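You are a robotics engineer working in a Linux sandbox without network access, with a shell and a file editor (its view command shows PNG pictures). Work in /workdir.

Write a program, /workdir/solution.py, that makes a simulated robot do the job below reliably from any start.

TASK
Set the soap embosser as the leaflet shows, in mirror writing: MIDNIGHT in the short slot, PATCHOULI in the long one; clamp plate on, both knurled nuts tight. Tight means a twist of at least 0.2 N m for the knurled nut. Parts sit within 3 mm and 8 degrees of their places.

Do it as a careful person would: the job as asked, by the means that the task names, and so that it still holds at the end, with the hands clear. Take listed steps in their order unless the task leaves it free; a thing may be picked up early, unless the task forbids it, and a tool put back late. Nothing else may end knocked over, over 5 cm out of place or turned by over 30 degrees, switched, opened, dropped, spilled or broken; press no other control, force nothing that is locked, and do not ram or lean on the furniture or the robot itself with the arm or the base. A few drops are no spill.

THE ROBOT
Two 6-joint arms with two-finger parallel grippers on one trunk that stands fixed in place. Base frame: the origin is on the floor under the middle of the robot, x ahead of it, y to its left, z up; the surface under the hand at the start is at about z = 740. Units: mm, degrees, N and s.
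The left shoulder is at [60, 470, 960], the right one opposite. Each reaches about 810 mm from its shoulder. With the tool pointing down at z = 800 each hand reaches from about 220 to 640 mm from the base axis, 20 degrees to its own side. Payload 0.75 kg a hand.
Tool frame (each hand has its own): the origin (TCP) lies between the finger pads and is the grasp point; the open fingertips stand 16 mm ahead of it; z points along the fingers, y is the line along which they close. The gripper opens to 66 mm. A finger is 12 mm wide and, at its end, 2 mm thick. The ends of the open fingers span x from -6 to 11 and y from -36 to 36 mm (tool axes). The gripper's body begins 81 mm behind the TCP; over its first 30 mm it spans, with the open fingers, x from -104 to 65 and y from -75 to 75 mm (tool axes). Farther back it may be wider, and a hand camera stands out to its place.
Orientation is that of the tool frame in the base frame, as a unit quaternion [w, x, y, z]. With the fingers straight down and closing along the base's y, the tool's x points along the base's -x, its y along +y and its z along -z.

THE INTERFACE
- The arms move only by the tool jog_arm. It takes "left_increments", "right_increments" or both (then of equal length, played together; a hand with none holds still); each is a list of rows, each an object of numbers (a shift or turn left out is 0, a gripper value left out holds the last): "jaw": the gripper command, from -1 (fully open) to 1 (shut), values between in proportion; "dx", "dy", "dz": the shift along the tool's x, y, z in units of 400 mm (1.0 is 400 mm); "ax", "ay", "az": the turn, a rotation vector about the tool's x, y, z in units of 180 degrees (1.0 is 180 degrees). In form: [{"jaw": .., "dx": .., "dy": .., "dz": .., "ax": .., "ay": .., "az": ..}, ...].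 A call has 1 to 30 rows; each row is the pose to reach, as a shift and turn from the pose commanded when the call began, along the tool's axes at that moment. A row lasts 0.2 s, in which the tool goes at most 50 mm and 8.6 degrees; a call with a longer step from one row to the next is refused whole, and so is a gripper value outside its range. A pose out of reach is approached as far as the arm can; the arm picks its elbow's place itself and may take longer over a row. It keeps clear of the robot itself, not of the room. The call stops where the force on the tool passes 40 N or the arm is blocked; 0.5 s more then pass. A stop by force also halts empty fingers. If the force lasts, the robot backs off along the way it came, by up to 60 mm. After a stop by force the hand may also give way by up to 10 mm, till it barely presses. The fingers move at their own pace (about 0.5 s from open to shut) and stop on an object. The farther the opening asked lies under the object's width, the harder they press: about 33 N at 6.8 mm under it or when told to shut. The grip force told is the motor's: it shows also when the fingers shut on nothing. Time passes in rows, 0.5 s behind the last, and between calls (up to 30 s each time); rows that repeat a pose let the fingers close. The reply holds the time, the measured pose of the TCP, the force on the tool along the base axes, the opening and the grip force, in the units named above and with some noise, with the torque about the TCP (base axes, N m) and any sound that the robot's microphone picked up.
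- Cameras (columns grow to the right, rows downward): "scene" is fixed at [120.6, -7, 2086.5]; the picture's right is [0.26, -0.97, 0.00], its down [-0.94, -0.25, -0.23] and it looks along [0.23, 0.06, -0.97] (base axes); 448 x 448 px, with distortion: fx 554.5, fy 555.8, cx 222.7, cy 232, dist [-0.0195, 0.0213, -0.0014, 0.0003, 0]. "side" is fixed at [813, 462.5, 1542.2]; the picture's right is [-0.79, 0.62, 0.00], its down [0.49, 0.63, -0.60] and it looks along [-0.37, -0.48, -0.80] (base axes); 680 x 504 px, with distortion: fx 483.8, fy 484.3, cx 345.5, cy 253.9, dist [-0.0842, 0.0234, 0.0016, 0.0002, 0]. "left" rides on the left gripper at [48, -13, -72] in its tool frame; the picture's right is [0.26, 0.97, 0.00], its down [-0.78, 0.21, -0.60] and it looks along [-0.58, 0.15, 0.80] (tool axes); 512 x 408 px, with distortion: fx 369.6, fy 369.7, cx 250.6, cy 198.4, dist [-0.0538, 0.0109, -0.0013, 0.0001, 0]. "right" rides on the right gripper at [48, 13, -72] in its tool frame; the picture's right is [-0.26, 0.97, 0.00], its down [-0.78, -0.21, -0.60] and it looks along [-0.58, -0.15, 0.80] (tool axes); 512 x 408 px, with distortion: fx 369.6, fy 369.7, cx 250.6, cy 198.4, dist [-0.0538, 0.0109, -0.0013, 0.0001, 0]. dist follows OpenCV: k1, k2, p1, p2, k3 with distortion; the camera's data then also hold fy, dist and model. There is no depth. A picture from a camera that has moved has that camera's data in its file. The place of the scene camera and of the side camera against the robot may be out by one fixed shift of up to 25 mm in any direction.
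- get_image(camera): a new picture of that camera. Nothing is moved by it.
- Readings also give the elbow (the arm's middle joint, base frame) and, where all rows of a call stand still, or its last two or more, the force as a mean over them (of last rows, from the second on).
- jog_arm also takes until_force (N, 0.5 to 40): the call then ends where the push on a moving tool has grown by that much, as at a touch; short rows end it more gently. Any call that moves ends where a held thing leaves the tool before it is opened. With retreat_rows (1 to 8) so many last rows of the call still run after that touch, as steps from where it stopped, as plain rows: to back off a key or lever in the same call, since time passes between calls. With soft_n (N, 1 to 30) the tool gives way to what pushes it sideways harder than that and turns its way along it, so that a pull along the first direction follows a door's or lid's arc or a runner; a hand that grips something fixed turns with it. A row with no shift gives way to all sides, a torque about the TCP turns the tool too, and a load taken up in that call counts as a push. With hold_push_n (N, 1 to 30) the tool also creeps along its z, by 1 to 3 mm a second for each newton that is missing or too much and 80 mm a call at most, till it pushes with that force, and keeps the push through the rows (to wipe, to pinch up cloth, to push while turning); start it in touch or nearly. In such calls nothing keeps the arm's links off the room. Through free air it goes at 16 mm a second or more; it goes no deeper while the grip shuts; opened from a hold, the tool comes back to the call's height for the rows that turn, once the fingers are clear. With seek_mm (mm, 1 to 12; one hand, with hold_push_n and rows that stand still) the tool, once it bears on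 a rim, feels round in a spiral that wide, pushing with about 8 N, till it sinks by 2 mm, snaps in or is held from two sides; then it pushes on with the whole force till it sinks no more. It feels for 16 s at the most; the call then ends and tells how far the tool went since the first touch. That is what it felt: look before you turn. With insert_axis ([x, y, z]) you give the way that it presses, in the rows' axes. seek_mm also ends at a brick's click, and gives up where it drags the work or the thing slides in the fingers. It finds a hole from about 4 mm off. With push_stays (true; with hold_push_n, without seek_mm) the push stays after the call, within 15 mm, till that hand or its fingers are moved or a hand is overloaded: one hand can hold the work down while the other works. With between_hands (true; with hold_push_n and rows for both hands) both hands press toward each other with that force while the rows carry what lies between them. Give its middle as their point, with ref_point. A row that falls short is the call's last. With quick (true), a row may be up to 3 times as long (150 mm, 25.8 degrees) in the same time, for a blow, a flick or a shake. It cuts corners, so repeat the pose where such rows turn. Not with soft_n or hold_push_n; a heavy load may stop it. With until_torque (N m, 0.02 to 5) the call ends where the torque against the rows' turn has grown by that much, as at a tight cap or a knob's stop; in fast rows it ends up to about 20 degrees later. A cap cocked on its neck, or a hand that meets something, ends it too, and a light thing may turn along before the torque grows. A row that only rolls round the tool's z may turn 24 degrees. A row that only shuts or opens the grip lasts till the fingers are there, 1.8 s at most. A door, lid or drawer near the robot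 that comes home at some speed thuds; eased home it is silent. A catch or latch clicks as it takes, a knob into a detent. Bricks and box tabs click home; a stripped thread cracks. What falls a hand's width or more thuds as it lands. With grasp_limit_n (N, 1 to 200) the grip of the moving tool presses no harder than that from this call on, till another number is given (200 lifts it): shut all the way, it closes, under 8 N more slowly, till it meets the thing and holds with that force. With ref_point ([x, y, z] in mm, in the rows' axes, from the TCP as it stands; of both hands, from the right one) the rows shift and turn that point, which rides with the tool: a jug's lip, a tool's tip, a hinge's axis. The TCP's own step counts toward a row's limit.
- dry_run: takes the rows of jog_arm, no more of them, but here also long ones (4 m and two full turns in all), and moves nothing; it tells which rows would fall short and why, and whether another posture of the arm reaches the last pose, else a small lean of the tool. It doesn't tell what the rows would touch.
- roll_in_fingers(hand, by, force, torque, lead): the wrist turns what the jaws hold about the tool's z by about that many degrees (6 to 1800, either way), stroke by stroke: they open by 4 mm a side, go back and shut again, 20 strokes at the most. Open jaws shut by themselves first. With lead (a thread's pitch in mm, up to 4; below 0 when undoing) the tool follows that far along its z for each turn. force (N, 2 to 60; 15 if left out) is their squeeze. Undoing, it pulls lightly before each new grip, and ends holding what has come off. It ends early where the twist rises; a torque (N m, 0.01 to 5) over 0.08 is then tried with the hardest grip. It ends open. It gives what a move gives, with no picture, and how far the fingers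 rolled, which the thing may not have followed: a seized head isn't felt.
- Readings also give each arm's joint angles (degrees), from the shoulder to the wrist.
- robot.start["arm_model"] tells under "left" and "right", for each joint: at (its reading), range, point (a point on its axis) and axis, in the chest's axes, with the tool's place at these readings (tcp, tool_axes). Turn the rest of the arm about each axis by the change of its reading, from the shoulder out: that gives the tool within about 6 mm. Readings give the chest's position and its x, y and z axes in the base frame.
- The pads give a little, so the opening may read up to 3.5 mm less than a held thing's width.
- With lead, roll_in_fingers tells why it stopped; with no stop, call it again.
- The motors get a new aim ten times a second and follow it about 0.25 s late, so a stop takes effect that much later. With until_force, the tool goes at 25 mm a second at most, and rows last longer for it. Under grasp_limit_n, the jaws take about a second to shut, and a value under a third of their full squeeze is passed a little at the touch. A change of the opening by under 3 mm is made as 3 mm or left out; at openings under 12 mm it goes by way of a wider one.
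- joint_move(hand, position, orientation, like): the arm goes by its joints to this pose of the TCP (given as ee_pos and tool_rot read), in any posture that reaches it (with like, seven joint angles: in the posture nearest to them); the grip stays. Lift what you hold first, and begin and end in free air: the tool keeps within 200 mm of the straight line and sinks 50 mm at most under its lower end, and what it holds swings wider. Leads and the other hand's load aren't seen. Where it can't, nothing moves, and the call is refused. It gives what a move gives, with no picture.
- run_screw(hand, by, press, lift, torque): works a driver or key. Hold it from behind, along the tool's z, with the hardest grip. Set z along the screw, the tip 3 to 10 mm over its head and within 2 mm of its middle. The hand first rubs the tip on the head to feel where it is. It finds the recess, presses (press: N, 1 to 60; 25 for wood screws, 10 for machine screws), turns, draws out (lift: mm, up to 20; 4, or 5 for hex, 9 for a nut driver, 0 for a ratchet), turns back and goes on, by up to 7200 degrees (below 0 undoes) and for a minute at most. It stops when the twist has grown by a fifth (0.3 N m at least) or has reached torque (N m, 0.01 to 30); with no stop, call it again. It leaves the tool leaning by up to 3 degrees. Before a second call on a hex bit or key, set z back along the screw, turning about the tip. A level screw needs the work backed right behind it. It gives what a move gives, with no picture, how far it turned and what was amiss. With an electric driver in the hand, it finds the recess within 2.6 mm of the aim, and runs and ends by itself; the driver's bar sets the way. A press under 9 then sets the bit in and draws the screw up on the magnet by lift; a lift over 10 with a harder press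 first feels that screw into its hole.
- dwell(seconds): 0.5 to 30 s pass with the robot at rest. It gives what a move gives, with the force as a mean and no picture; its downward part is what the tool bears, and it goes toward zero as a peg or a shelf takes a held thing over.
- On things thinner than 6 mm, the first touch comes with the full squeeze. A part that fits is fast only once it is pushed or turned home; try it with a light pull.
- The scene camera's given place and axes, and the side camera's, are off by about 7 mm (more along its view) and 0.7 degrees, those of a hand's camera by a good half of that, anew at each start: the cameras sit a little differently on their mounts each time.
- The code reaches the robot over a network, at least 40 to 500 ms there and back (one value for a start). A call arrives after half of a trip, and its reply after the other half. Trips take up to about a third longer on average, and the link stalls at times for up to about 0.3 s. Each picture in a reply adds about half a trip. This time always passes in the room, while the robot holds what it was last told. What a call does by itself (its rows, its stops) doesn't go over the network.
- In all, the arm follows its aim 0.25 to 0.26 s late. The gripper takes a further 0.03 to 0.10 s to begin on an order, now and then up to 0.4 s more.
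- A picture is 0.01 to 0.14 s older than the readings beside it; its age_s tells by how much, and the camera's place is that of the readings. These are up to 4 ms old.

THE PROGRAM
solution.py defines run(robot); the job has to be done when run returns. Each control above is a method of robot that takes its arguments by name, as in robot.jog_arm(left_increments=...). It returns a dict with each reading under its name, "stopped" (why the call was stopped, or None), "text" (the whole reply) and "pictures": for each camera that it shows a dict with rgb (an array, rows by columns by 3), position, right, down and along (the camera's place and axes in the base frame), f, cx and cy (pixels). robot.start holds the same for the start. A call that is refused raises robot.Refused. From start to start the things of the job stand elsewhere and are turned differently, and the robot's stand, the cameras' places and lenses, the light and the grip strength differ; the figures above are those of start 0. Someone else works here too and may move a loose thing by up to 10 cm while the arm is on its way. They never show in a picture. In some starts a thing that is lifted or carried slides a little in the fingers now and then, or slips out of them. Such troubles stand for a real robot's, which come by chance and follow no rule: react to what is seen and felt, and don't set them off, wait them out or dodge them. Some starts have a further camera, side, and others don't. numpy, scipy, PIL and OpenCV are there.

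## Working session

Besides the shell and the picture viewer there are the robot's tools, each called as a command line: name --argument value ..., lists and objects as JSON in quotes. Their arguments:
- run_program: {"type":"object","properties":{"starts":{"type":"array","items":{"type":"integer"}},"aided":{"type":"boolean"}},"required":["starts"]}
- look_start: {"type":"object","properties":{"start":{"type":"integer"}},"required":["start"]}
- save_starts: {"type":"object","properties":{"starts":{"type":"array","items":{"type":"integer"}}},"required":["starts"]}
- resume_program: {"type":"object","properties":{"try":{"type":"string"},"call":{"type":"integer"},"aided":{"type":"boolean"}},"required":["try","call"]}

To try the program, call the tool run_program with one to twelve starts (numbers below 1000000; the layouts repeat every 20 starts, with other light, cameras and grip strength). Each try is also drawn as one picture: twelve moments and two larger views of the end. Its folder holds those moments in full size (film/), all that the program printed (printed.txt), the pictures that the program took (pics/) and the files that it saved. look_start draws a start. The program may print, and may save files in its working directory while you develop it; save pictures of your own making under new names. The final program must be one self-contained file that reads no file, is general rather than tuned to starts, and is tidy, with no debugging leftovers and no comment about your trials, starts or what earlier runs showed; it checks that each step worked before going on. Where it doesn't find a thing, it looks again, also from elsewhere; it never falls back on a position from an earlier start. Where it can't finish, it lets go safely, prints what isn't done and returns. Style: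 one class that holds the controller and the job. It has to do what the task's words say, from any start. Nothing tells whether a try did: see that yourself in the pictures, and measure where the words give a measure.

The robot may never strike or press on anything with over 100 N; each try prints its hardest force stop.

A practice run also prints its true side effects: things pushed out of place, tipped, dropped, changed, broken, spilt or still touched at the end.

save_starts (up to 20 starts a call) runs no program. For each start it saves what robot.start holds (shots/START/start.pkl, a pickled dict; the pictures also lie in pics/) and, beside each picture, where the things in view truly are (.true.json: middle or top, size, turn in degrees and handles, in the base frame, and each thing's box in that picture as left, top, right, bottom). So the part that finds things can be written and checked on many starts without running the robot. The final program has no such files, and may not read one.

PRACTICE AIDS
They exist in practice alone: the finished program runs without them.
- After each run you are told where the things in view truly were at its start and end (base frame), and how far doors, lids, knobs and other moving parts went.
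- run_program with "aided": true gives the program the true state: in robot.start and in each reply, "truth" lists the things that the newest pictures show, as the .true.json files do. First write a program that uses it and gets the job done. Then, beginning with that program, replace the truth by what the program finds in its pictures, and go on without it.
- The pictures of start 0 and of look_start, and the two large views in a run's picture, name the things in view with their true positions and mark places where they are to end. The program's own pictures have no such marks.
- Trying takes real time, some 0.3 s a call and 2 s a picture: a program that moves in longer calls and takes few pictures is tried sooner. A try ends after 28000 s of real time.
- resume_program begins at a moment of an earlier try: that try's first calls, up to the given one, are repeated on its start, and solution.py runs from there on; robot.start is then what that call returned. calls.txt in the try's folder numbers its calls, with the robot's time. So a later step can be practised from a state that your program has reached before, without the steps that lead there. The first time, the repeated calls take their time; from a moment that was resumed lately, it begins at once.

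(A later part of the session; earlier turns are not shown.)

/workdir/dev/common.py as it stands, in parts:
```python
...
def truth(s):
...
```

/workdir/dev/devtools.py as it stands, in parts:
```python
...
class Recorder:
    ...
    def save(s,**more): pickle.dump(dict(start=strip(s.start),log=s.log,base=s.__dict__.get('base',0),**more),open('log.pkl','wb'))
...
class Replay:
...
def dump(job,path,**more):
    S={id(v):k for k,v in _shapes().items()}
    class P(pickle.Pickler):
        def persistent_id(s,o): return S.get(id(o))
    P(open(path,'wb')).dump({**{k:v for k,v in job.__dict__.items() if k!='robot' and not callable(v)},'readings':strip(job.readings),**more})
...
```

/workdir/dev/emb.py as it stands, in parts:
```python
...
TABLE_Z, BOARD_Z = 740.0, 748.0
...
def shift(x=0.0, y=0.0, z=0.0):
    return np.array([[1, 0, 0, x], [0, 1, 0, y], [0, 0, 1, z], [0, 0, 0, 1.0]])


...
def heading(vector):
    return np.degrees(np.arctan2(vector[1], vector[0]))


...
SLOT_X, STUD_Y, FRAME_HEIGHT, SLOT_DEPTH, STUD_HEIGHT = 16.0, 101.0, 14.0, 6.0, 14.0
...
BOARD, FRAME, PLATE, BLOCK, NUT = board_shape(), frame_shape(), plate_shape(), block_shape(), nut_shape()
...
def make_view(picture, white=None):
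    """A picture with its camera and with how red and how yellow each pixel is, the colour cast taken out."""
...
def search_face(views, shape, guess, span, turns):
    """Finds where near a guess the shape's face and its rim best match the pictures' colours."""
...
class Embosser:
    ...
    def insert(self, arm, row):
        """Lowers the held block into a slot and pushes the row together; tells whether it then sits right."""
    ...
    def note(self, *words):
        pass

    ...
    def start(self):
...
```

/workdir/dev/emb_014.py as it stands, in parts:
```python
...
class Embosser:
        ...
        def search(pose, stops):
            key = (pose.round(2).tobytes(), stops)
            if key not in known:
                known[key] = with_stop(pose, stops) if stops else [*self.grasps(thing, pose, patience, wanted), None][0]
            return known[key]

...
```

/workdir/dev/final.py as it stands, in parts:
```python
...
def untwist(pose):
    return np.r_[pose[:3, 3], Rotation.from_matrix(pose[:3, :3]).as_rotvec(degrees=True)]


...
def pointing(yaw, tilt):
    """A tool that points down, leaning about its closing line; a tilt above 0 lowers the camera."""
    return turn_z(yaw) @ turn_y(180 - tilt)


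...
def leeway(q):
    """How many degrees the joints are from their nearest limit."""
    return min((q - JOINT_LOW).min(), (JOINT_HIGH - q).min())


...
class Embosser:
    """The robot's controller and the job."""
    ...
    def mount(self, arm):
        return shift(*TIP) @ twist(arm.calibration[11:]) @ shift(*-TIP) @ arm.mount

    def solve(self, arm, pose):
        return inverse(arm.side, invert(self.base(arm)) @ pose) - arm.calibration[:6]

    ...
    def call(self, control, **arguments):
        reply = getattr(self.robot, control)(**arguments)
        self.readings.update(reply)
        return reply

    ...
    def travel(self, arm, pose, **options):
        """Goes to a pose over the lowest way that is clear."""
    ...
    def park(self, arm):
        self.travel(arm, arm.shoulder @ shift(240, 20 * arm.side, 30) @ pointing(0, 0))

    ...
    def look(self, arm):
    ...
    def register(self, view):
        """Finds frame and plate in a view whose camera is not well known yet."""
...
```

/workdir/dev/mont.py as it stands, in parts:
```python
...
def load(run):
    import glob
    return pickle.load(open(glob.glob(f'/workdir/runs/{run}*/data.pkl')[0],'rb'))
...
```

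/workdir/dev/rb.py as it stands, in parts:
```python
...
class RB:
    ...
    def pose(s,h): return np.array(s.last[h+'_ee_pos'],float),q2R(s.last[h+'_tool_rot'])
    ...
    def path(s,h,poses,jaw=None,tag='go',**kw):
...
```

```bash
cd /workdir; sed -n 1740,2142p dev/emb.py
```

```text
        foot, steps = plate.pose @ shift(y=side * STUD_Y), np.arange(-2.4, 2.5, 0.2)
        foot = foot @ turn_z(heading(place(invert(foot), view.camera[:3, 3])))
        guess, = search_edges(STUD, [foot], grid(steps, steps), [view], [], 1)
        stud = fit(STUD, guess, [view], [0.5, 0.5, 0.01, 0.01, 0.01, 0.01], (2, 2), others)
        stud.aside = stud.pose[:3, 3] - foot[:3, 3]
        self.note("stud", plate.score, plate.count, untwist(invert(self.on_frame()) @ plate.pose), stud.score, stud.count, stud.aside[:2])
        return plate, stud

    def stud_stands_out(self, side):
        """Whether a close look from one side or another shows a stud standing out of the plate."""
        foot = place(self.on_frame(), [0, side * STUD_Y, 0])
        sights = (self.find_stud(side, view, self.fitted())
                  for wish in ((-0.8, 0, 1), (-0.4, 0.7 * side, 1)) for view in self.close_views(foot, [wish], 140))
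        return any(plate.score > 0.45 and stud.score > 0.62 for plate, stud in sights)

    def lay_plate(self):
        plate = self.plate

        def wanted(arm, grip):
            if leeway(self.solve(arm, self.on_frame(38) @ invert(grip))) < 4:
                return np.inf
            return self.effort(arm, plate, self.on_frame(8), grip) + 8 * abs(grip[0, 2] + 0.35)

        self.clear(self.frame)
        self.clear(plate)
        for tried in range(4):
            if apart(plate.pose, self.on_frame()) < 12 and all(map(self.stud_stands_out, (1, -1))):
                pose, plate.pose, self.plate_on = plate.pose, self.on_frame(), True
                self.move_frame(level(pose, BOARD_Z + FRAME_HEIGHT))
                return
            if tried == 3:
                break
            grasp = self.plan(plate, wanted, [0])
            self.note("plate", grasp.arm.name, grasp.tilt, grasp.cost)
            if apart(plate.pose, self.frame.pose) > 40:
                self.use(grasp.arm)
                self.travel(grasp.arm, self.on_frame(38) @ invert(grasp.grip), opening=FULL_OPENING)
                self.sight_frame(self.look(grasp.arm))
            self.approach(plate, grasp)
            self.pick(plate, grasp)
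            if not self.lower_plate(grasp.arm):
                break
            view, held = self.release(grasp.arm), plate.pose
            found = max((fit(PLATE, guess, [view], [2, 2, 4, 2, 2, 1], (10, 7, 5, 3, 2), self.fitted())
                         for guess in (self.on_frame(), held)), key=lambda found: found.score)
            plate.pose = found.pose
            self.note("laid", found.score, found.count, untwist(invert(self.on_frame()) @ found.pose), found.spread)
            if found.score < 0.5:
                break
        raise RuntimeError("the plate did not go down over the letters")

    # The nuts. Each hand works the stud on its own side.

    def on_stud(self, arm, height):
        """The pose of a nut on a hand's stud, so far above its seat."""
        return self.on_frame(height + NUT_HEIGHT - NUT_HEAD / 2) @ shift(y=arm.side * STUD_Y)

    def turning_way(self, arm):
        """The grip on a nut and the span of yaw that give the longest strokes, clear of the other hand."""
        points, ways = hand_points(NUT.width + 12), []
        for tilt in (0, -12, 12, -20, 20, -28, 28, -34, 34):
            grip, runs, last = grip_on(NUT, np.eye(4), np.array([0, 1, 0]), tilt), [[]], None
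            for yaw in np.arange(360, -361, -7.5):
                tool = self.on_stud(arm, 5) @ turn_z(yaw) @ invert(grip)
                q = self.solve(arm, tool)
                good = (min(leeway(q), leeway(self.solve(arm, shift(z=25) @ tool))) > 6
                        and (arm.side * place(invert(self.frame.pose) @ tool, points)[:, 1]).min() > 12)
                if not good or last is not None and abs(q - last).max() > 40:
                    runs.append([])
                runs[-1] += [yaw] * bool(good)
                last = q
            run = max(runs, key=len)
            run = run[max(0, len(run) - 21) // 2:][:21]
            if len(run) > 2:
                ways.append(Record(grip=grip, first=run[0], middle=np.mean(run), last=run[-1],
                                   merit=len(run) - abs(tilt) / 4))
        if not ways:
            raise RuntimeError("the stud is out of reach")
        return max(ways, key=lambda way: way.merit)

    def fetch_nut(self, arm, way):
        """Takes a nut as it is to be turned, laying it flat or passing it over on the way if need be."""
        def wanted(hand, grip):
            return 0 if hand is arm and angle(grip[:3, 2], way.grip[:3, 2]) < 4 else np.inf

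        nuts = [thing for thing in self.loose if thing.shape is NUT]
        if not nuts:
            raise RuntimeError("no nut was found")
        nut = max(nuts, key=lambda thing: arm.side * thing.pose[1, 3])
        for _ in range(5):
            grasp = self.plan(nut, wanted, (0, 1, 2) if nut.pose[2, 2] > 0.997 else (1, 2))
            self.note("plan", grasp.arm.name, grasp.tilt, grasp.cost, grasp.stop is not None, nut.pose[2, 2])
            self.approach(nut, grasp)
            self.pick(nut, grasp)
            if grasp.stop is None:
                return nut
            self.put_down(grasp.arm, grasp.stop)
        raise RuntimeError("it took too many moves")

    def sight_stud(self, arm, view):
        """Follows the plate and a hand's stud in a near view."""
        self.move_frame(level(self.frame.pose, BOARD_Z + FRAME_HEIGHT))
        plate, stud = self.find_stud(arm.side, view, [arm.held] + self.fitted())
        if plate.score < 0.4:
            raise RuntimeError("the plate is not where it was")
        self.move_frame(shift(*stud.aside * (stud.score > 0.45)) @ plate.pose @ shift(z=-PLATE_THICKNESS))

    def nut_has_sunk(self, arm):
        """Whether a look shows the held nut upright and down over the end of its stud."""
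        view = self.check_grip(arm)
        plate = fit(PLATE, self.plate.pose, [view], [2, 2, 2, 0.4, 0.4, 0.7], (12, 9, 6, 4, 3, 2),
                    [arm.held] + self.fitted())
        nut = invert(plate.pose @ invert(self.plate.pose) @ self.on_stud(arm, 0)) @ arm.held.pose
        self.note("sunk", plate.score, plate.count, plate.spread[2], nut[:3, 3], angle(nut[:3, 2], [0, 0, 1]), self.readings[arm.name + "_contact_force"])
        return nut[2, 3] < STUD_HEIGHT - PLATE_THICKNESS - 2 and np.hypot(*nut[:2, 3]) < 3.5 and nut[2, 2] > 0.985

    def lower_nut(self, arm, way):
        """Lowers the held nut onto its stud, stirring it if it stays on top; tells whether it has gone on."""
        top = STUD_HEIGHT - PLATE_THICKNESS

        def grip():
            return shift(*arm.grip[:3, 3] - way.grip[:3, 3]) @ way.grip

        def tool(height):
            return self.on_stud(arm, height) @ turn_z(way.first) @ invert(grip())

        self.travel(arm, tool(top + 25) @ shift(x=-9))
        self.sight_stud(arm, self.check_grip(arm))
        self.slide(arm, tool(top + 3.5))
        self.settle(arm, tool(top + 3), [0.5, 0.5, 1.2, 1.5, 1.5, 3], grip())
        self.note("over", (invert(self.on_stud(arm, 0)) @ self.tool(arm) @ grip())[:3, 3])
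        pressed = shift(z=tool(top - 5)[2, 3] - self.tool(arm)[2, 3]) @ self.tool(arm)
        self.slide(arm, pressed, pace=3, free=False)
        self.note("down", (invert(self.on_stud(arm, 0)) @ self.tool(arm) @ grip())[:3, 3])
        if self.nut_has_sunk(arm):
            return True
        spiral = [turn_z(40 * i)[:3, 0] * 2.8 * min(1, i / 12, (24 - i) / 3) for i in range(25)]
        self.slide(arm, *[shift(*point) @ pressed for point in spiral], pace=3, free=False)
        self.note("stirred", (invert(self.on_stud(arm, 0)) @ self.tool(arm) @ grip())[:3, 3])
        if self.nut_has_sunk(arm):
            return True
        self.slide(arm, tool(top + 20))
        return False

    def start_nut(self, arm):
        """Puts a nut on a hand's stud and gives it its first turn."""
        self.clear(self.plate)
        way = self.turning_way(arm)
        self.note("way", arm.name, way.first, way.last, way.grip[0, 2])
        nut = self.fetch_nut(arm, way)
        if not any(self.lower_nut(arm, way) for _ in range(6)):
            raise RuntimeError("the nut did not go onto its stud")
        self.loose, self.rounds, arm.held = without(self.loose, nut), 0, None
        arm.nut = Record(shape=NUT, pose=self.on_stud(arm, 6), seat=self.on_stud(arm, 0)[:3, 3], way=way,
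                         twist=0.0, tightness=0.0)
        self.swing(arm, way.last, (0, 0, -1))
        self.set_jaws(arm, NUT.width + 12)
        self.swing(arm, way.first)
        for _ in range(2):
            self.stroke(arm)
        self.slide(arm, backed_off(self.tool(arm), 30))

    def around_nut(self, arm, yaw):
        return arm.nut.pose @ shift(z=0.7) @ turn_z(yaw) @ invert(arm.nut.way.grip)

    def sight_nut(self, arm):
        """Looks where the nut under a hand stands by now; tells whether it was seen."""
        nut, view, steps = arm.nut, self.look(arm), np.arange(-16, 16.1, 0.4)
        guess, = search_edges(NUT, [nut.pose], grid(steps, steps), [view], [], 1)
        found = max((fit(NUT, pose, [view], [1.5, 1.5, 1.5, 0.5, 0.5, 0.01], (6, 4, 3, 2))
                     for pose in (guess, nut.pose)), key=lambda found: found.score)
        self.note("nut", arm.name, found.score, found.pose[:3, 3] - nut.seat)
        if found.score > 0.4:
            nut.pose = shift(*found.pose[:3, 3] - nut.pose[:3, 3]) @ nut.pose
        return found.score > 0.4

    def stays_on(self, arm, views):
        """Whether a hand's nut is on its stud, by the views at hand or else by closer ones."""
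        middle = self.on_stud(arm, 3)[:3, 3]
        for closer in (False, True):
            seeing = self.close_views(middle, [(-0.5, 0, 1), (0.3, 0, 1)]) if closer else self.views_of(middle, views)
            fits = [fit(NUT, self.on_stud(arm, height), seeing, [1.5, 1.5, 1, 1, 1, 0.01], (5, 3, 2))
                    for height in (0, 3, 6)]
            found = max((judge(nut, seeing) for nut in fits), key=lambda found: found.merit)
            self.note("stays", arm.name, found.score, found.merit, found.pose[:3, 3] - middle)
            if found.merit > 0.45 and np.hypot(*found.pose[:2, 3] - middle[:2]) < 3.5:
                arm.nut.pose = shift(*found.pose[:3, 3] - middle) @ self.on_stud(arm, 3)
                return True
        return False

    def reach_nut(self, arm, yaw):
        """Brings the open hand round its nut."""
        if apart(self.tool(arm), self.around_nut(arm, yaw)) < 12:
            self.set_jaws(arm, NUT.width + 12)
            self.swing(arm, yaw)
        else:
            self.travel(arm, backed_off(self.around_nut(arm, yaw), 30), opening=NUT.width + 14)
            if not self.sight_nut(arm):
                raise RuntimeError("the nut is not on its stud")
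            above = backed_off(self.around_nut(arm, yaw), 17)
            self.slide(arm, above)
            self.settle(arm, above, [2, 2, 3, 2, 2, 6], arm.nut.way.grip, 2)
            self.slide(arm, self.around_nut(arm, yaw))

    def grip_nut(self, arm, yaw, opening=0):
        for _ in range(3):
            self.reach_nut(arm, yaw)
            if self.sight_nut(arm):
                self.settle(arm, self.around_nut(arm, yaw), [1.3, 1.5, 1.5, 1.5, 1.5, 6], arm.nut.way.grip, 3)
                self.set_jaws(arm, opening)
                if abs(self.opening(arm) - NUT.width + 1) < 2.5:
                    return
                self.set_jaws(arm, self.opening(arm) + 8)
            self.note("missed", self.opening(arm))
            self.slide(arm, backed_off(self.tool(arm), 30))
        raise RuntimeError("the fingers missed the nut")

    def swing(self, arm, yaw, drift=(0, 0, 0), pace=19.5, **options):
        """Turns a hand to a yaw about the axis on which it holds its nut; tells whether it got there."""
        if not arm.in_step:
            self.resync(arm)
        grip = arm.nut.way.grip
        axis = self.tool(arm) @ grip
        turn = (yaw - heading((invert(arm.nut.pose) @ axis)[:, 0]) + 180) % 360 - 180
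        poses = [shift(*share * np.array(drift)) @ axis @ turn_z(share * turn) @ invert(grip)
                 for share in np.linspace(0, 1, 2 + int(abs(turn) / 7.7))[1:]]
        return abs(turn) < 1 or self.drive(arm, [self.solve(arm, pose) for pose in poses], pace, False, **options)

    def twist_felt(self, arm):
        """The twist on a hand's nut, by the torque in the wrist's last joint."""
        along = self.reported(arm.name)[:3, 2]
        return along @ self.readings[arm.name + "_wrist_torque"] / along[2] - self.WRIST_FRICTION

    @staticmethod
    def way_back(nut):
        """The shift that draws a frame back that has crept under the turning."""
        crept = (nut.pose[:3, 3] - nut.seat) * [1, 1, 0]
        return (crept.clip(-2, 2) - crept).clip(-6, 6)

    def stroke(self, arm):
        """Turns the nut on by one stroke; tells whether it ran freely."""
        nut = arm.nut
        self.grip_nut(arm, nut.way.first)
        free = self.swing(arm, nut.way.last, self.way_back(nut), until_torque=0.14)
        self.note("stroke", free, self.opening(arm), 100 * self.twist_felt(arm), self.readings["stopped"])
        self.set_jaws(arm, NUT.width + 12)
        return free

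    def tighten(self, arm):
        """Turns the nut in small steps; gives the twist at which the pads ride over its knurls, or else 0."""
        nut, twists, openings = arm.nut, [], []
        first = min(nut.way.first, nut.way.middle + 24)
        self.grip_nut(arm, first)
        axis = shift(*self.way_back(nut)) @ self.tool(arm) @ nut.way.grip
        for turn in np.arange(4, min(49, first - nut.way.last + 5), 4):
            self.slide(arm, axis @ turn_z(-turn) @ invert(nut.way.grip), free=False)
            twists.append(self.twist_felt(arm))
            openings.append(self.opening(arm))
            if openings[-1] < NUT.width - 1.6:
                break
        self.note("tighten", self.opening(arm), 0, 100 * np.array(twists))
        self.set_jaws(arm, NUT.width + 12)
        twists = np.convolve(twists, [0.5, 0.5], "valid")
        ridden = np.ptp(twists) > 0.15 or max(openings - np.minimum.accumulate(openings)) > 0.45
        return ridden * (twists.max() - min(0, twists.min()))

    def screw_down(self, arm, helper):
        """Runs a nut down and tightens it, while the other hand steadies the frame by the other nut."""
        nut, twists, self.at_home = arm.nut, [], False
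        self.grip_nut(helper, helper.nut.way.middle)
        for _ in range(int(15 * 360 / (nut.way.first - nut.way.last))):
            if not nut.twist and self.stroke(arm):
                continue
            nut.twist = self.tighten(arm)
            if nut.twist:
                twists.append(nut.twist)
                if len(twists) >= (2 if max(twists) > 1.4 * TIGHT else 3 if max(twists) > TIGHT else 7):
                    break
        for hand in (arm, helper):
            self.set_jaws(hand, NUT.width + 12)
        if max(twists, default=0) < TIGHT:
            raise RuntimeError("the nut did not get tight")
        if nut.pose[2, 3] > nut.seat[2] + 3.5:
            raise RuntimeError("the nut has jammed above the plate")
        nut.tightness = max(nut.tightness, *twists)
        self.rounds += 1

    def draw_home(self):
        """Draws the frame back from where the twisting has shifted it: by its nuts, held too lightly to turn."""
        arms = list(self.arms.values())
        goals = place(self.home, grid([0], [arm.side * STUD_Y for arm in arms]))
        if abs(goals - [arm.nut.seat for arm in arms])[:, :2].max() > 15:
            goals = np.array([arm.nut.seat for arm in arms])
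        for _ in range(4):
            for arm in arms:
                self.grip_nut(arm, arm.nut.way.middle, NUT.width - 1.7)
            ways = (goals - [arm.nut.pose[:3, 3] for arm in arms]) * [1, 1, 0]
            self.note("home", ways[0], ways[1], *[self.readings[arm.name + "_grasp_force"] for arm in arms])
            if abs(ways[:, 0]).max() < 1.3 and abs(ways[:, 1].mean()) < 1.3:
                break
            starts = [self.tool(arm) for arm in arms]
            for share in np.linspace(0, 1, 2 + int(abs(ways).max() / 5))[1:]:
                for arm, start, way in zip(arms, starts, ways):
                    self.slide(arm, shift(*share * way) @ start, free=False)
            for arm, start, way in zip(arms, starts, ways):
                self.settle(arm, shift(*way) @ start, [0.8, 1.5, 1.5, 3, 3, 3], arm.nut.way.grip, 2)
                arm.nut.pose = shift(*way) @ arm.nut.pose
        for arm in arms:
            self.set_jaws(arm, NUT.width + 12)
        self.at_home = True

    # The job.

    def note(self, *words):
        pass

    def check(self, *words):
        pass

    def start(self):
        for arm in self.arms.values():
            self.park(arm)
        self.find_layout()
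        views = self.calibrate()
        self.map_clutter(views)
        self.survey(views)
        if len(self.loose) < PARTS:
            self.look_again()
        self.surveyed, self.home = True, self.frame.pose

    def next_step(self):
        """What is to be done next, in words and as a method with its arguments; None once all is done."""
        left, right = self.arms["left"], self.arms["right"]
        if not self.surveyed:
            return "finding the parts", self.start
        for row, word in WORDS.items():
            if len(self.rows[row]) < len(word):
                return f"letter {len(self.rows[row]) + 1} of {word}", self.set_letter, row
        if not self.plate_on:
            return "the clamp plate", self.lay_plate
        for arm in (right, left):
            if not arm.nut:
                return f"putting on the {arm.name} nut", self.start_nut, arm
        if self.rounds < ROUNDS:
            arm, helper = (left, right) if self.rounds % 2 else (right, left)
            return f"tightening the {arm.name} nut", self.screw_down, arm, helper
        return None if self.at_home else ("putting the frame back in its place", self.draw_home)

    def recover(self):
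        """Frees the hands after a mishap and looks at everything anew."""
        self.mishaps += [self.attempt] * (self.attempt is not None)
        self.attempt = None
        for arm in self.arms.values():
            self.free_hand(arm)
        if self.surveyed:
            self.look_again()
        self.note("found", *[reading(thing) or ("nut" if thing.shape is NUT else "?") for thing in self.loose])
        if len(self.loose) + len(self.fitted()) >= PARTS:
            self.lost = []

    def work(self):
        """Goes through the steps; one that goes wrong is tried again a few times."""
        failures, shaken = Counter(), False
        while self.next_step() and max(failures.values(), default=0) < 8:
            name = self.next_step()[0]
            try:
                if shaken:
                    self.recover()
                name, step, *arguments = self.next_step()
                self.check(name)
                step(*arguments)
                shaken = False
            except Exception as trouble:
                print(f"Trouble with {name}: {trouble}.")
                self.note("TROUBLE", trouble)
                self.check("trouble")
                failures[name], shaken = failures[name] + 1, True

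    def finish(self):
        """Leaves both hands empty and clear of the work, and says what is not done."""
        for arm in self.arms.values():
            for _ in range(3):
                try:
                    self.free_hand(arm)
                    break
                except Exception as trouble:
                    print(f"Trouble with clearing the {arm.name} hand: {trouble}.")
        undone = [f"{word} from its letter {len(self.rows[row]) + 1} on" for row, word in WORDS.items()
                  if len(self.rows[row]) < len(word)]
        undone += ["the clamp plate"] * (not self.plate_on)
        undone += [f"the {arm.name} nut" for arm in self.arms.values() if not arm.nut]
        undone += ["tightening the nuts"] * (self.rounds < ROUNDS)
        if undone:
            print("Not done: " + ", ".join(undone) + ".")
        else:
            twists = [f"the {arm.name} nut with {arm.nut.tightness:.2f} N m" for arm in self.arms.values()]
            print("The embosser is set, " + " and ".join(twists) + ".")


def run(robot):
    embosser = Embosser(robot)
    embosser.work()
    embosser.finish()
```

```bash
cd /workdir; cat dev/tl.py; cat dev/laytest.py; cat dev/common.py | head -40; python3 - <<'E'
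from PIL import Image
ims=[Image.open(f'/workdir/runs/035_start409/pics/000_{n}.png').convert('RGB') for n in ('scene','side','left','right')]
W=Image.new('RGB',(448+680,504+408))
W.paste(ims[0],(0,0));W.paste(ims[1],(448,0));W.paste(ims[2],(0,504));W.paste(ims[3],(512,504))
W.save('/workdir/v/a.png')
E
```

```text
import sys; sys.path.insert(0,'/workdir/dev')
from dv import *
def timeline(run):
    k=Embosser(Replay('032_start318')); out=[]
    for f in sorted(glob.glob(f'/workdir/runs/{run}/pics/*.json'),key=lambda f:int(os.path.basename(f).split('_')[0])):
        n,c=os.path.basename(f)[:-5].split('_'); d=json.load(open(f))
        if c not in k.arms: continue
        C=shift(*d['position']); C[:3,:3]=np.array([d['right'],d['down'],d['along']]).T
        T=C@invert(k.arms[c].told_mount); out.append((int(n),c,T))
    return out
def show(run,lo,hi):
    s=[]; high=0
    for n,c,T in timeline(run):
        if not lo<=n<=hi: continue
        if T[2,3]>845: high+=1; continue
        if high: s.append('[%d high]'%high); high=0
        s.append('%d%s(%d,%d)'%(n,c[0],*place(T,np.array([0,0,48.]))[:2]))
    print(' '.join(s))
def raw(run,ns,cols=4,scale=.6,box=None):
    ims=[bright(cv2.imread([f for f in glob.glob(f'/workdir/runs/{run}/pics/{n:03d}_*.png')][0])[::-1,::-1].copy()) for n in ns]
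    if box: ims=[im[box[1]:box[3],box[0]:box[2]] for im in ims]
    mont(ims,'/workdir/v/a.png',cols,ns,scale)
def picjob(run,like,module=None):
    "a job that sees the pictures of a try that has no log, in their order"
    E=(module or emb).Embosser; r=Replay(like); j=E(r); j.s=int(run.split('start')[1])%20
    files=[f for f in sorted(glob.glob(f'/workdir/runs/{run}/pics/*.png'),key=lambda f:int(os.path.basename(f).split('_')[0])) if not os.path.basename(f).startswith('000')]
    j.files=files
    def call(control,camera=None,**k):
        f=j.files.pop(0); n,c=os.path.basename(f)[:-4].split('_'); assert c==camera,(f,camera); j.last=int(n)
        d=json.load(open(f[:-4]+'.json')); d['rgb']=np.ascontiguousarray(cv2.imread(f)[...,::-1]); return {'pictures':{c:d}}
    j.call=call; j.travel=lambda *a,**k:None; j.park=lambda *a:None
    j.note=lambda *w:print(*[np.round(x,2) if not isinstance(x,str) else x for x in w])
    return j
def loadcal(run):
    j=picjob(run,'032_start318'); V,P,C=pickle.load(open(f'/tmp/{run}.pkl','rb'))
    j.board,j.frame,j.plate=[Record(shape=s,pose=p) for s,p in zip((BOARD,FRAME,PLATE),P)]; j.battens=Record(shape=BATTENS,pose=P[2])
    for n,a in j.arms.items(): a.calibration,a.mount=C[n]
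    V=[Record(**{**v,'arm':j.arms[v['arm']]}) for v in V]
    return j,V
import sys; sys.path.insert(0,'/workdir/dev')
from emb import *; import common, glob, os, pickle, time, devtools
def test(tag,pic,s):
    j=Embosser.__new__(Embosser); j.call=lambda *a,**k:{'pictures':{'scene':pic}}; j.note=lambda *a:None
    t=time.time(); j.find_layout()
    tr=[t for t in common.truth(s%20) if t['name']=='clamp plate'][0]['centre']
    e=np.linalg.norm(j.plate.pose[:2,3]-tr[:2]); rel=[untwist(invert(j.board.pose)@x.pose)[[0,1,5]].round() for x in (j.frame,j.plate)]
    return tag,round(e),[round(x.score,2) for x in (j.board,j.frame,j.plate)],np.r_[rel].ravel().astype(int).tolist(),round(time.time()-t,1)
R=[]
for d in sorted(glob.glob('/workdir/runs/0[12]*')):
    if not os.path.exists(d+'/log.pkl'): continue
    try: r=devtools.Replay(os.path.basename(d))
    except Exception as e: continue
    for i in r.num:
        p=r.reply(i)['pictures']
        if 'scene' in p: R.append(test(os.path.basename(d),p['scene'],int(d.split('start')[1])))
        break
print(len(R)); 
for r in sorted(R,key=lambda r:sum(r[2]))[:4]+sorted(R,key=lambda r:-r[1])[:3]: print(*r)
print(np.min([r[3] for r in R],0),np.max([r[3] for r in R],0))
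R=[test(s,common.start(s)['pictures']['scene'],s) for s in sorted(map(int,os.listdir('/workdir/shots')))]
print(len(R))
for r in sorted(R,key=lambda r:-r[1])[:8]: print(*r)
import json,pickle,numpy as np,cv2,os,glob
def truth(s):
    T={}
    out=[]
    for c in ['scene','left','right','side']:
        p=f'/workdir/shots/{s}/pics/000_{c}.true.json'
        if not os.path.exists(p): continue
        for t in json.load(open(p))['things']:
            k=(t['name'],tuple(t['centre']))
            if k not in T: T[k]=t; out.append(t)
    return out
def start(s): return pickle.load(open(f'/workdir/shots/{s}/start.pkl','rb'))
```

View /workdir/v/a.png

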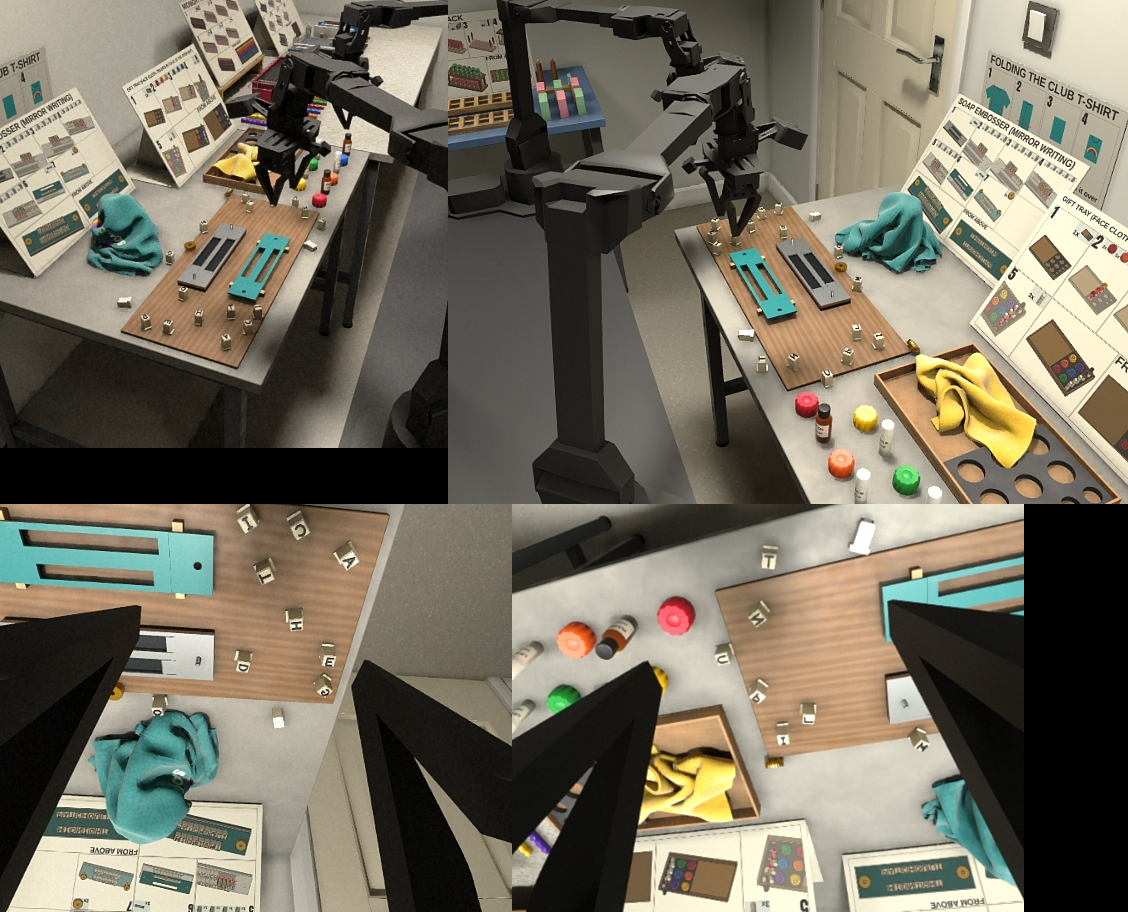

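save_starts --starts '[1000,1001,1002,1003,1004,1005,1006,1007,1008,1009,1010,1011,1012,1013,1014,1015,1016,1017,1018,1019]'

```text
shots/1000: start.pkl, pics/000_scene.true.json, pics/000_right.true.json, pics/000_left.true.json, pics/000_side.true.json
shots/1001: start.pkl, pics/000_scene.true.json, pics/000_right.true.json, pics/000_left.true.json, pics/000_side.true.json
shots/1002: start.pkl, pics/000_scene.true.json, pics/000_right.true.json, pics/000_left.true.json, pics/000_side.true.json
shots/1003: start.pkl, pics/000_scene.true.json, pics/000_right.true.json, pics/000_left.true.json, pics/000_side.true.json
shots/1004: start.pkl, pics/000_scene.true.json, pics/000_right.true.json, pics/000_left.true.json, pics/000_side.true.json
shots/1005: start.pkl, pics/000_scene.true.json, pics/000_right.true.json, pics/000_left.true.json, pics/000_side.true.json
shots/1006: start.pkl, pics/000_scene.true.json, pics/000_right.true.json, pics/000_left.true.json, pics/000_side.true.json
shots/1007: start.pkl, pics/000_scene.true.json, pics/000_right.true.json, pics/000_left.true.json, pics/000_side.true.json
shots/1008: start.pkl, pics/000_scene.true.json, pics/000_right.true.json, pics/000_left.true.json, pics/000_side.true.json
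shots/1009: start.pkl, pics/000_scene.true.json, pics/000_right.true.json, pics/000_left.true.json, pics/000_side.true.json
shots/1010: start.pkl, pics/000_scene.true.json, pics/000_right.true.json, pics/000_left.true.json, pics/000_side.true.json
shots/1011: start.pkl, pics/000_scene.true.json, pics/000_right.true.json, pics/000_left.true.json, pics/000_side.true.json
shots/1012: start.pkl, pics/000_scene.true.json, pics/000_right.true.json, pics/000_left.true.json, pics/000_side.true.json
shots/1013: start.pkl, pics/000_scene.true.json, pics/000_right.true.json, pics/000_left.true.json, pics/000_side.true.json
shots/1014: start.pkl, pics/000_scene.true.json, pics/000_right.true.json, pics/000_left.true.json, pics/000_side.true.json
shots/1015: start.pkl, pics/000_scene.true.json, pics/000_right.true.json, pics/000_left.true.json, pics/000_side.true.json
shots/1016: start.pkl, pics/000_scene.true.json, pics/000_right.true.json, pics/000_left.true.json, pics/000_side.true.json
shots/1017: start.pkl, pics/000_scene.true.json, pics/000_right.true.json, pics/000_left.true.json, pics/000_side.true.json
shots/1018: start.pkl, pics/000_scene.true.json, pics/000_right.true.json, pics/000_left.true.json, pics/000_side.true.json
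shots/1019: start.pkl, pics/000_scene.true.json, pics/000_right.true.json, pics/000_left.true.json, pics/000_side.true.json
```

save_starts --starts '[1020,1021,1022,1023,1024,1025,1026,1027,1028,1029,1030,1031,1032,1033,1034,1035,1036,1037,1038,1039]'

```text
shots/1020: start.pkl, pics/000_scene.true.json, pics/000_right.true.json, pics/000_left.true.json, pics/000_side.true.json
shots/1021: start.pkl, pics/000_scene.true.json, pics/000_right.true.json, pics/000_left.true.json, pics/000_side.true.json
shots/1022: start.pkl, pics/000_scene.true.json, pics/000_right.true.json, pics/000_left.true.json, pics/000_side.true.json
shots/1023: start.pkl, pics/000_scene.true.json, pics/000_right.true.json, pics/000_left.true.json, pics/000_side.true.json
shots/1024: start.pkl, pics/000_scene.true.json, pics/000_right.true.json, pics/000_left.true.json, pics/000_side.true.json
shots/1025: start.pkl, pics/000_scene.true.json, pics/000_right.true.json, pics/000_left.true.json, pics/000_side.true.json
shots/1026: start.pkl, pics/000_scene.true.json, pics/000_right.true.json, pics/000_left.true.json, pics/000_side.true.json
shots/1027: start.pkl, pics/000_scene.true.json, pics/000_right.true.json, pics/000_left.true.json, pics/000_side.true.json
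shots/1028: start.pkl, pics/000_scene.true.json, pics/000_right.true.json, pics/000_left.true.json, pics/000_side.true.json
shots/1029: start.pkl, pics/000_scene.true.json, pics/000_right.true.json, pics/000_left.true.json, pics/000_side.true.json
shots/1030: start.pkl, pics/000_scene.true.json, pics/000_right.true.json, pics/000_left.true.json, pics/000_side.true.json
shots/1031: start.pkl, pics/000_scene.true.json, pics/000_right.true.json, pics/000_left.true.json, pics/000_side.true.json
shots/1032: start.pkl, pics/000_scene.true.json, pics/000_right.true.json, pics/000_left.true.json, pics/000_side.true.json
shots/1033: start.pkl, pics/000_scene.true.json, pics/000_right.true.json, pics/000_left.true.json, pics/000_side.true.json
shots/1034: start.pkl, pics/000_scene.true.json, pics/000_right.true.json, pics/000_left.true.json, pics/000_side.true.json
shots/1035: start.pkl, pics/000_scene.true.json, pics/000_right.true.json, pics/000_left.true.json, pics/000_side.true.json
shots/1036: start.pkl, pics/000_scene.true.json, pics/000_right.true.json, pics/000_left.true.json, pics/000_side.true.json
shots/1037: start.pkl, pics/000_scene.true.json, pics/000_right.true.json, pics/000_left.true.json, pics/000_side.true.json
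shots/1038: start.pkl, pics/000_scene.true.json, pics/000_right.true.json, pics/000_left.true.json, pics/000_side.true.json
shots/1039: start.pkl, pics/000_scene.true.json, pics/000_right.true.json, pics/000_left.true.json, pics/000_side.true.json
```

save_starts --starts '[1040,1041,1042,1043,1044,1045,1046,1047,1048,1049,1050,1051,1052,1053,1054,1055,1056,1057,1058,1059]'

```text
shots/1040: start.pkl, pics/000_scene.true.json, pics/000_right.true.json, pics/000_left.true.json, pics/000_side.true.json
shots/1041: start.pkl, pics/000_scene.true.json, pics/000_right.true.json, pics/000_left.true.json, pics/000_side.true.json
shots/1042: start.pkl, pics/000_scene.true.json, pics/000_right.true.json, pics/000_left.true.json, pics/000_side.true.json
shots/1043: start.pkl, pics/000_scene.true.json, pics/000_right.true.json, pics/000_left.true.json, pics/000_side.true.json
shots/1044: start.pkl, pics/000_scene.true.json, pics/000_right.true.json, pics/000_left.true.json, pics/000_side.true.json
shots/1045: start.pkl, pics/000_scene.true.json, pics/000_right.true.json, pics/000_left.true.json, pics/000_side.true.json
shots/1046: start.pkl, pics/000_scene.true.json, pics/000_right.true.json, pics/000_left.true.json, pics/000_side.true.json
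shots/1047: start.pkl, pics/000_scene.true.json, pics/000_right.true.json, pics/000_left.true.json, pics/000_side.true.json
shots/1048: start.pkl, pics/000_scene.true.json, pics/000_right.true.json, pics/000_left.true.json, pics/000_side.true.json
shots/1049: start.pkl, pics/000_scene.true.json, pics/000_right.true.json, pics/000_left.true.json, pics/000_side.true.json
shots/1050: start.pkl, pics/000_scene.true.json, pics/000_right.true.json, pics/000_left.true.json, pics/000_side.true.json
shots/1051: start.pkl, pics/000_scene.true.json, pics/000_right.true.json, pics/000_left.true.json, pics/000_side.true.json
shots/1052: start.pkl, pics/000_scene.true.json, pics/000_right.true.json, pics/000_left.true.json, pics/000_side.true.json
shots/1053: start.pkl, pics/000_scene.true.json, pics/000_right.true.json, pics/000_left.true.json, pics/000_side.true.json
shots/1054: start.pkl, pics/000_scene.true.json, pics/000_right.true.json, pics/000_left.true.json, pics/000_side.true.json
shots/1055: start.pkl, pics/000_scene.true.json, pics/000_right.true.json, pics/000_left.true.json, pics/000_side.true.json
shots/1056: start.pkl, pics/000_scene.true.json, pics/000_right.true.json, pics/000_left.true.json, pics/000_side.true.json
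shots/1057: start.pkl, pics/000_scene.true.json, pics/000_right.true.json, pics/000_left.true.json, pics/000_side.true.json
shots/1058: start.pkl, pics/000_scene.true.json, pics/000_right.true.json, pics/000_left.true.json, pics/000_side.true.json
shots/1059: start.pkl, pics/000_scene.true.json, pics/000_right.true.json, pics/000_left.true.json, pics/000_side.true.json
```

```bash
cd /workdir; cat > t.py <<'E'
import glob,json,re,os
import numpy as np
seen={}
for f in glob.glob('runs/*/pics/000_scene.json')+glob.glob('shots/*/pics/000_scene.json'):
    s=int(re.search(r'(?:start|shots/)(\d+)',f).group(1))
    d=json.load(open(f))
    seen[s]=(np.round(d['position']).astype(int).tolist(),np.round(d['along'],2).tolist(),round(d['f']),os.path.exists(f.replace('scene','side')))
for s in sorted(seen,key=lambda s:(s%20,s)):
    if seen[s][1][2]>-0.9 or not seen[s][3]: print(s,s%20,*seen[s])
print(len(seen))
E
python3 t.py
```

```text
409 9 [130, 991, 1532] [0.33, -0.76, -0.56] 567 True
1009 9 [550, -894, 1663] [-0.04, 0.75, -0.66] 516 True
1029 9 [380, -460, 1589] [0.14, 0.53, -0.84] 375 True
161
```

```bash
cd /workdir; export OMP_NUM_THREADS=1; cat > e.py <<'E'
import sys; sys.path.insert(0,'dev'); from ed import rep,sub,save
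rep('''def arc(first, last''','''def search_layout(views):
    """Rough poses of board, frame and plate wherever the views show them, and how well they match, up to 1."""
    layouts = []
    for landmark in (PLATE, BOARD):
        guess = search_face(views, landmark, shift(450, 0, BOARD_Z), 320, range(-90, 90, 2)).pose
        board = search_face(views, BOARD, guess, 100, range(-20, 21, 2))
        things = [board] + [search_face(views, shape, board.pose @ shift(z=height), 110, range(-30, 31, 2))
                            for shape, height in ((FRAME, FRAME_HEIGHT), (PLATE, 16))]
        layouts.append(Record(things=things, score=np.mean([thing.score for thing in things])))
    return max(layouts, key=lambda layout: layout.score)


def arc(first, last''')
save()
E
python3 e.py; cat > t.py <<'E'
import sys; sys.path.insert(0,'/workdir/dev')
from emb import *; import common, os, time, pickle
from multiprocessing import Pool
cv2.setNumThreads(1)
def test(s):
    P=common.start(s)['pictures']; out=[]
    tr={t['name']:t for t in common.truth(s)}
    for c in ('scene','side'):
        t=time.time(); v=make_view(P[c]); L=search_layout([v])
        e=np.linalg.norm(L.things[2].pose[:2,3]-tr['clamp plate']['centre'][:2]) if 'clamp plate' in tr else -1
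        out.append((s,c,round(float(L.score),2),[round(x.score,2) for x in L.things],round(e),[np.r_[x.pose[:2,3],heading(x.pose[:,0])].round().astype(int).tolist() for x in L.things],v.white.round(2).tolist(),round(time.time()-t,1)))
    return out
if __name__=='__main__':
    with Pool(2) as p: R=sum(p.map(test,range(1000,1060)),[])
    pickle.dump(R,open('/tmp/lay.pkl','wb'))
    for c in ('scene','side'):
        Q=[r for r in R if r[1]==c]
        print(c,np.percentile([r[2] for r in Q],[0,10,25,50,100]),sum(r[4]>45 for r in Q))
        for r in sorted(Q,key=lambda r:r[2])[:7]: print(*r[:5],r[-1])
        print('bad',[(r[0],r[2],r[4]) for r in Q if r[4]>35])
E
time python3 t.py
```

```text
scene [0.41   0.459  0.4875 0.55   0.74  ] 0
1056 scene 0.41 [0.19, 0.57, 0.47] 8 1.8
1005 scene 0.42 [0.03, 0.63, 0.59] 13 1.5
1033 scene 0.42 [0.07, 0.72, 0.46] 12 1.7
1040 scene 0.42 [0.14, 0.48, 0.65] 10 2.0
1020 scene 0.43 [0.13, 0.59, 0.57] 7 1.6
1010 scene 0.45 [0.26, 0.66, 0.44] 6 1.9
1014 scene 0.46 [-0.01, 0.63, 0.75] 15 1.7
bad []
side [0.6    0.63   0.6475 0.67   0.72  ] 0
1029 side 0.6 [0.4, 0.79, 0.62] 8 1.8
1021 side 0.61 [0.37, 0.78, 0.69] 27 1.7
1018 side 0.63 [0.4, 0.8, 0.7] 21 1.5
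1033 side 0.63 [0.34, 0.84, 0.7] 8 1.7
1050 side 0.63 [0.39, 0.82, 0.67] 23 1.8
1057 side 0.63 [0.39, 0.82, 0.68] 27 1.6
1059 side 0.63 [0.39, 0.8, 0.7] 24 1.7
bad []
real	1m44.982s
user	3m10.548s
sys	0m5.268s
```

```bash
cd /workdir; export OMP_NUM_THREADS=1; cat > t.py <<'E'
import sys; sys.path.insert(0,'/workdir/dev')
from emb import *; import common, os, time, pickle, json, glob
R=pickle.load(open('/tmp/lay.pkl','rb'))
D=np.array([np.array(a[5])-np.array(b[5]) for a,b in zip(R[::2],R[1::2])]).reshape(-1,9)
print(np.abs(D).max(0)); print([(R[2*i][0],D[i].tolist()) for i in range(len(D)) if np.abs(D[i]).max()>45])
def pic(f):
    d=json.load(open(f[:-4]+'.json')); d['rgb']=np.ascontiguousarray(cv2.imread(f)[...,::-1]); return d
def show(tag,V):
    L=search_layout(V); print(tag,round(L.score,2),[round(x.score,2) for x in L.things],[np.r_[x.pose[:2,3],heading(x.pose[:,0])].round().astype(int).tolist() for x in L.things])
for n in ('000_scene','000_side','006_scene','000_left','000_right'):
    show(n,[make_view(pic(f'runs/035_start409/pics/{n}.png'))])
for s in (400,401,405,408):
    show(s,[make_view(pic(sorted(glob.glob(f'runs/035_start{s}/pics/*_scene.png'))[1]))])
A=np.array([r[5] for r in R if r[1]=='side']).reshape(-1,9); print(A.min(0),A.max(0))
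E
python3 t.py
```

```text
[100  38   2 206  77   4  28  34   2]
[(1004, [4, 16, 0, 8, 48, 0, 10, 34, 0]), (1048, [-100, 17, -2, -206, -77, 0, -4, 23, 0])]
000_scene 0.64 [0.4, 0.85, 0.67] [[510, 54, 0], [562, 42, 0], [450, 48, 0]]
000_side 0.65 [0.4, 0.88, 0.67] [[502, 70, 0], [552, 82, 0], [440, 74, 0]]
006_scene 0.26 [0.15, 0.39, 0.23] [[646, -400, 0], [789, -448, 28], [519, -400, -30]]
000_left 0.47 [0.17, 0.53, 0.71] [[476, 81, 8], [534, 101, 10], [437, 84, 10]]
000_right 0.3 [0.22, 0.32, 0.35] [[512, 70, 0], [608, 49, -30], [454, 68, -4]]
400 0.72 [0.48, 0.84, 0.83] [[392, 70, 0], [442, 70, 0], [330, 68, 0]]
401 0.71 [0.48, 0.8, 0.85] [[458, 102, 0], [504, 102, 0], [396, 102, 0]]
405 0.69 [0.44, 0.79, 0.84] [[422, -4, 0], [472, -6, 0], [360, -6, 0]]
408 0.7 [0.46, 0.8, 0.83] [[426, 48, 0], [476, 52, 0], [364, 50, 0]]
[384 -60  -2 434 -74   0 322 -62  -2] [516 158   0 564 154   0 450 154   0]
```

```bash
cd /workdir; export OMP_NUM_THREADS=1; cat > e.py <<'E'
import sys; sys.path.insert(0,'dev'); from ed import rep,sub,save
sub('''    def find_layout(self):''','''    def register(self, view):''','''    def overviews(self):
        """Views of the whole work, a few at a time: by the fixed cameras, then by each hand from several places."""
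        for name in ("scene", "side"):
            if name in self.robot.start["pictures"]:
                yield [make_view(self.call("get_image", camera=name)["pictures"][name])]
                yield [make_view(self.robot.start["pictures"][name])]
        for arm in self.arms.values():
            views = []
            for x, y, yaw in ((380, 200, -30), (400, 100, 0), (330, 0, 0), (330, 60, -40)):
                self.travel(arm, shift(x, y * arm.side, 1000) @ pointing(yaw * arm.side, -15))
                views.append(self.look(arm))
            self.park(arm)
            yield views

    def find_layout(self):
        """Finds board, frame and plate roughly: in the first clear overview or, once that has misled, in the best."""
        layouts = []
        for views in self.overviews():
            layouts.append(search_layout(views))
            self.note("layout", layouts[-1].score, *[untwist(thing.pose)[[0, 1, 5]] for thing in layouts[-1].things])
            if layouts[-1].score > 0.58 and self.board is None:
                break
        self.board, self.frame, self.plate = max(layouts, key=lambda layout: layout.score).things

''')
save()
E
python3 e.py; cat dev/wrap.py; cat > t.py <<'E'
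import sys; sys.path.insert(0,'/workdir/dev')
from dv import *
j=Embosser(Replay('032_start318'))
for arm in j.arms.values():
    for x, y, yaw in ((380, 200, -30), (400, 100, 0), (330, 0, 0), (330, 60, -40)):
        P=shift(x, y * arm.side, 1000) @ pointing(yaw * arm.side, -15); q=j.solve(arm,P); C=P@j.mount(arm)
        print(arm.name,q.round(),round(leeway(q)),(C[:3,3]+C[:3,2]*(750-C[2,3])/C[2,2]).round())
E
python3 t.py
```

```text
import sys; sys.path.insert(0,'/workdir/dev')
import emb, devtools, traceback
from emb import *
def run(robot):
    r=devtools.Recorder(robot); j=Embosser(r); devtools.attach(j,r)
    try: j.work(); j.finish()
    except Exception: traceback.print_exc(file=sys.stdout,limit=-2)
    r.save()
left [ 39.  23.  71.   2. 101.   9.] 21 [485. 188. 750.]
left [ 43.  41.  40.  11. 110.  46.] 12 [497. 142. 750.]
left [ 56.  56.  11.  14. 120.  62.] -13 [427.  42. 750.]
left [ 55.  42.  39.   4. 114.  16.] 8 [432.  30. 750.]
right [ 39.  23.  71.   2. 101.   9.] 21 [ 485. -187.  750.]
right [ 43.  41.  40.  11. 110.  46.] 12 [ 498. -141.  750.]
right [ 56.  56.  11.  14. 120.  62.] -13 [428. -41. 750.]
right [ 55.  42.  39.   4. 114.  16.] 8 [432. -29. 750.]
```

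```bash
cd /workdir; export OMP_NUM_THREADS=1; sed -i 's/((380, 200, -30), (400, 100, 0), (330, 0, 0), (330, 60, -40))/((380, 200, -30), (400, 100, 0), (300, 140, 0), (330, 60, -40))/' dev/emb.py; cat > solution.py <<'E'
import sys; sys.path.insert(0,'/workdir/dev')
import emb, traceback
from emb import *
def run(robot):
    j=Embosser(robot); j.note=lambda *w:print(*[np.round(x,2 if np.ndim(x)==0 else 0) if not isinstance(x,str) else x for x in w])
    try:
        for arm in j.arms.values(): j.park(arm)
        j.find_layout(); print('again'); j.find_layout()
    except Exception: traceback.print_exc(file=sys.stdout,limit=-2)
E
```

```text
(no output)
```

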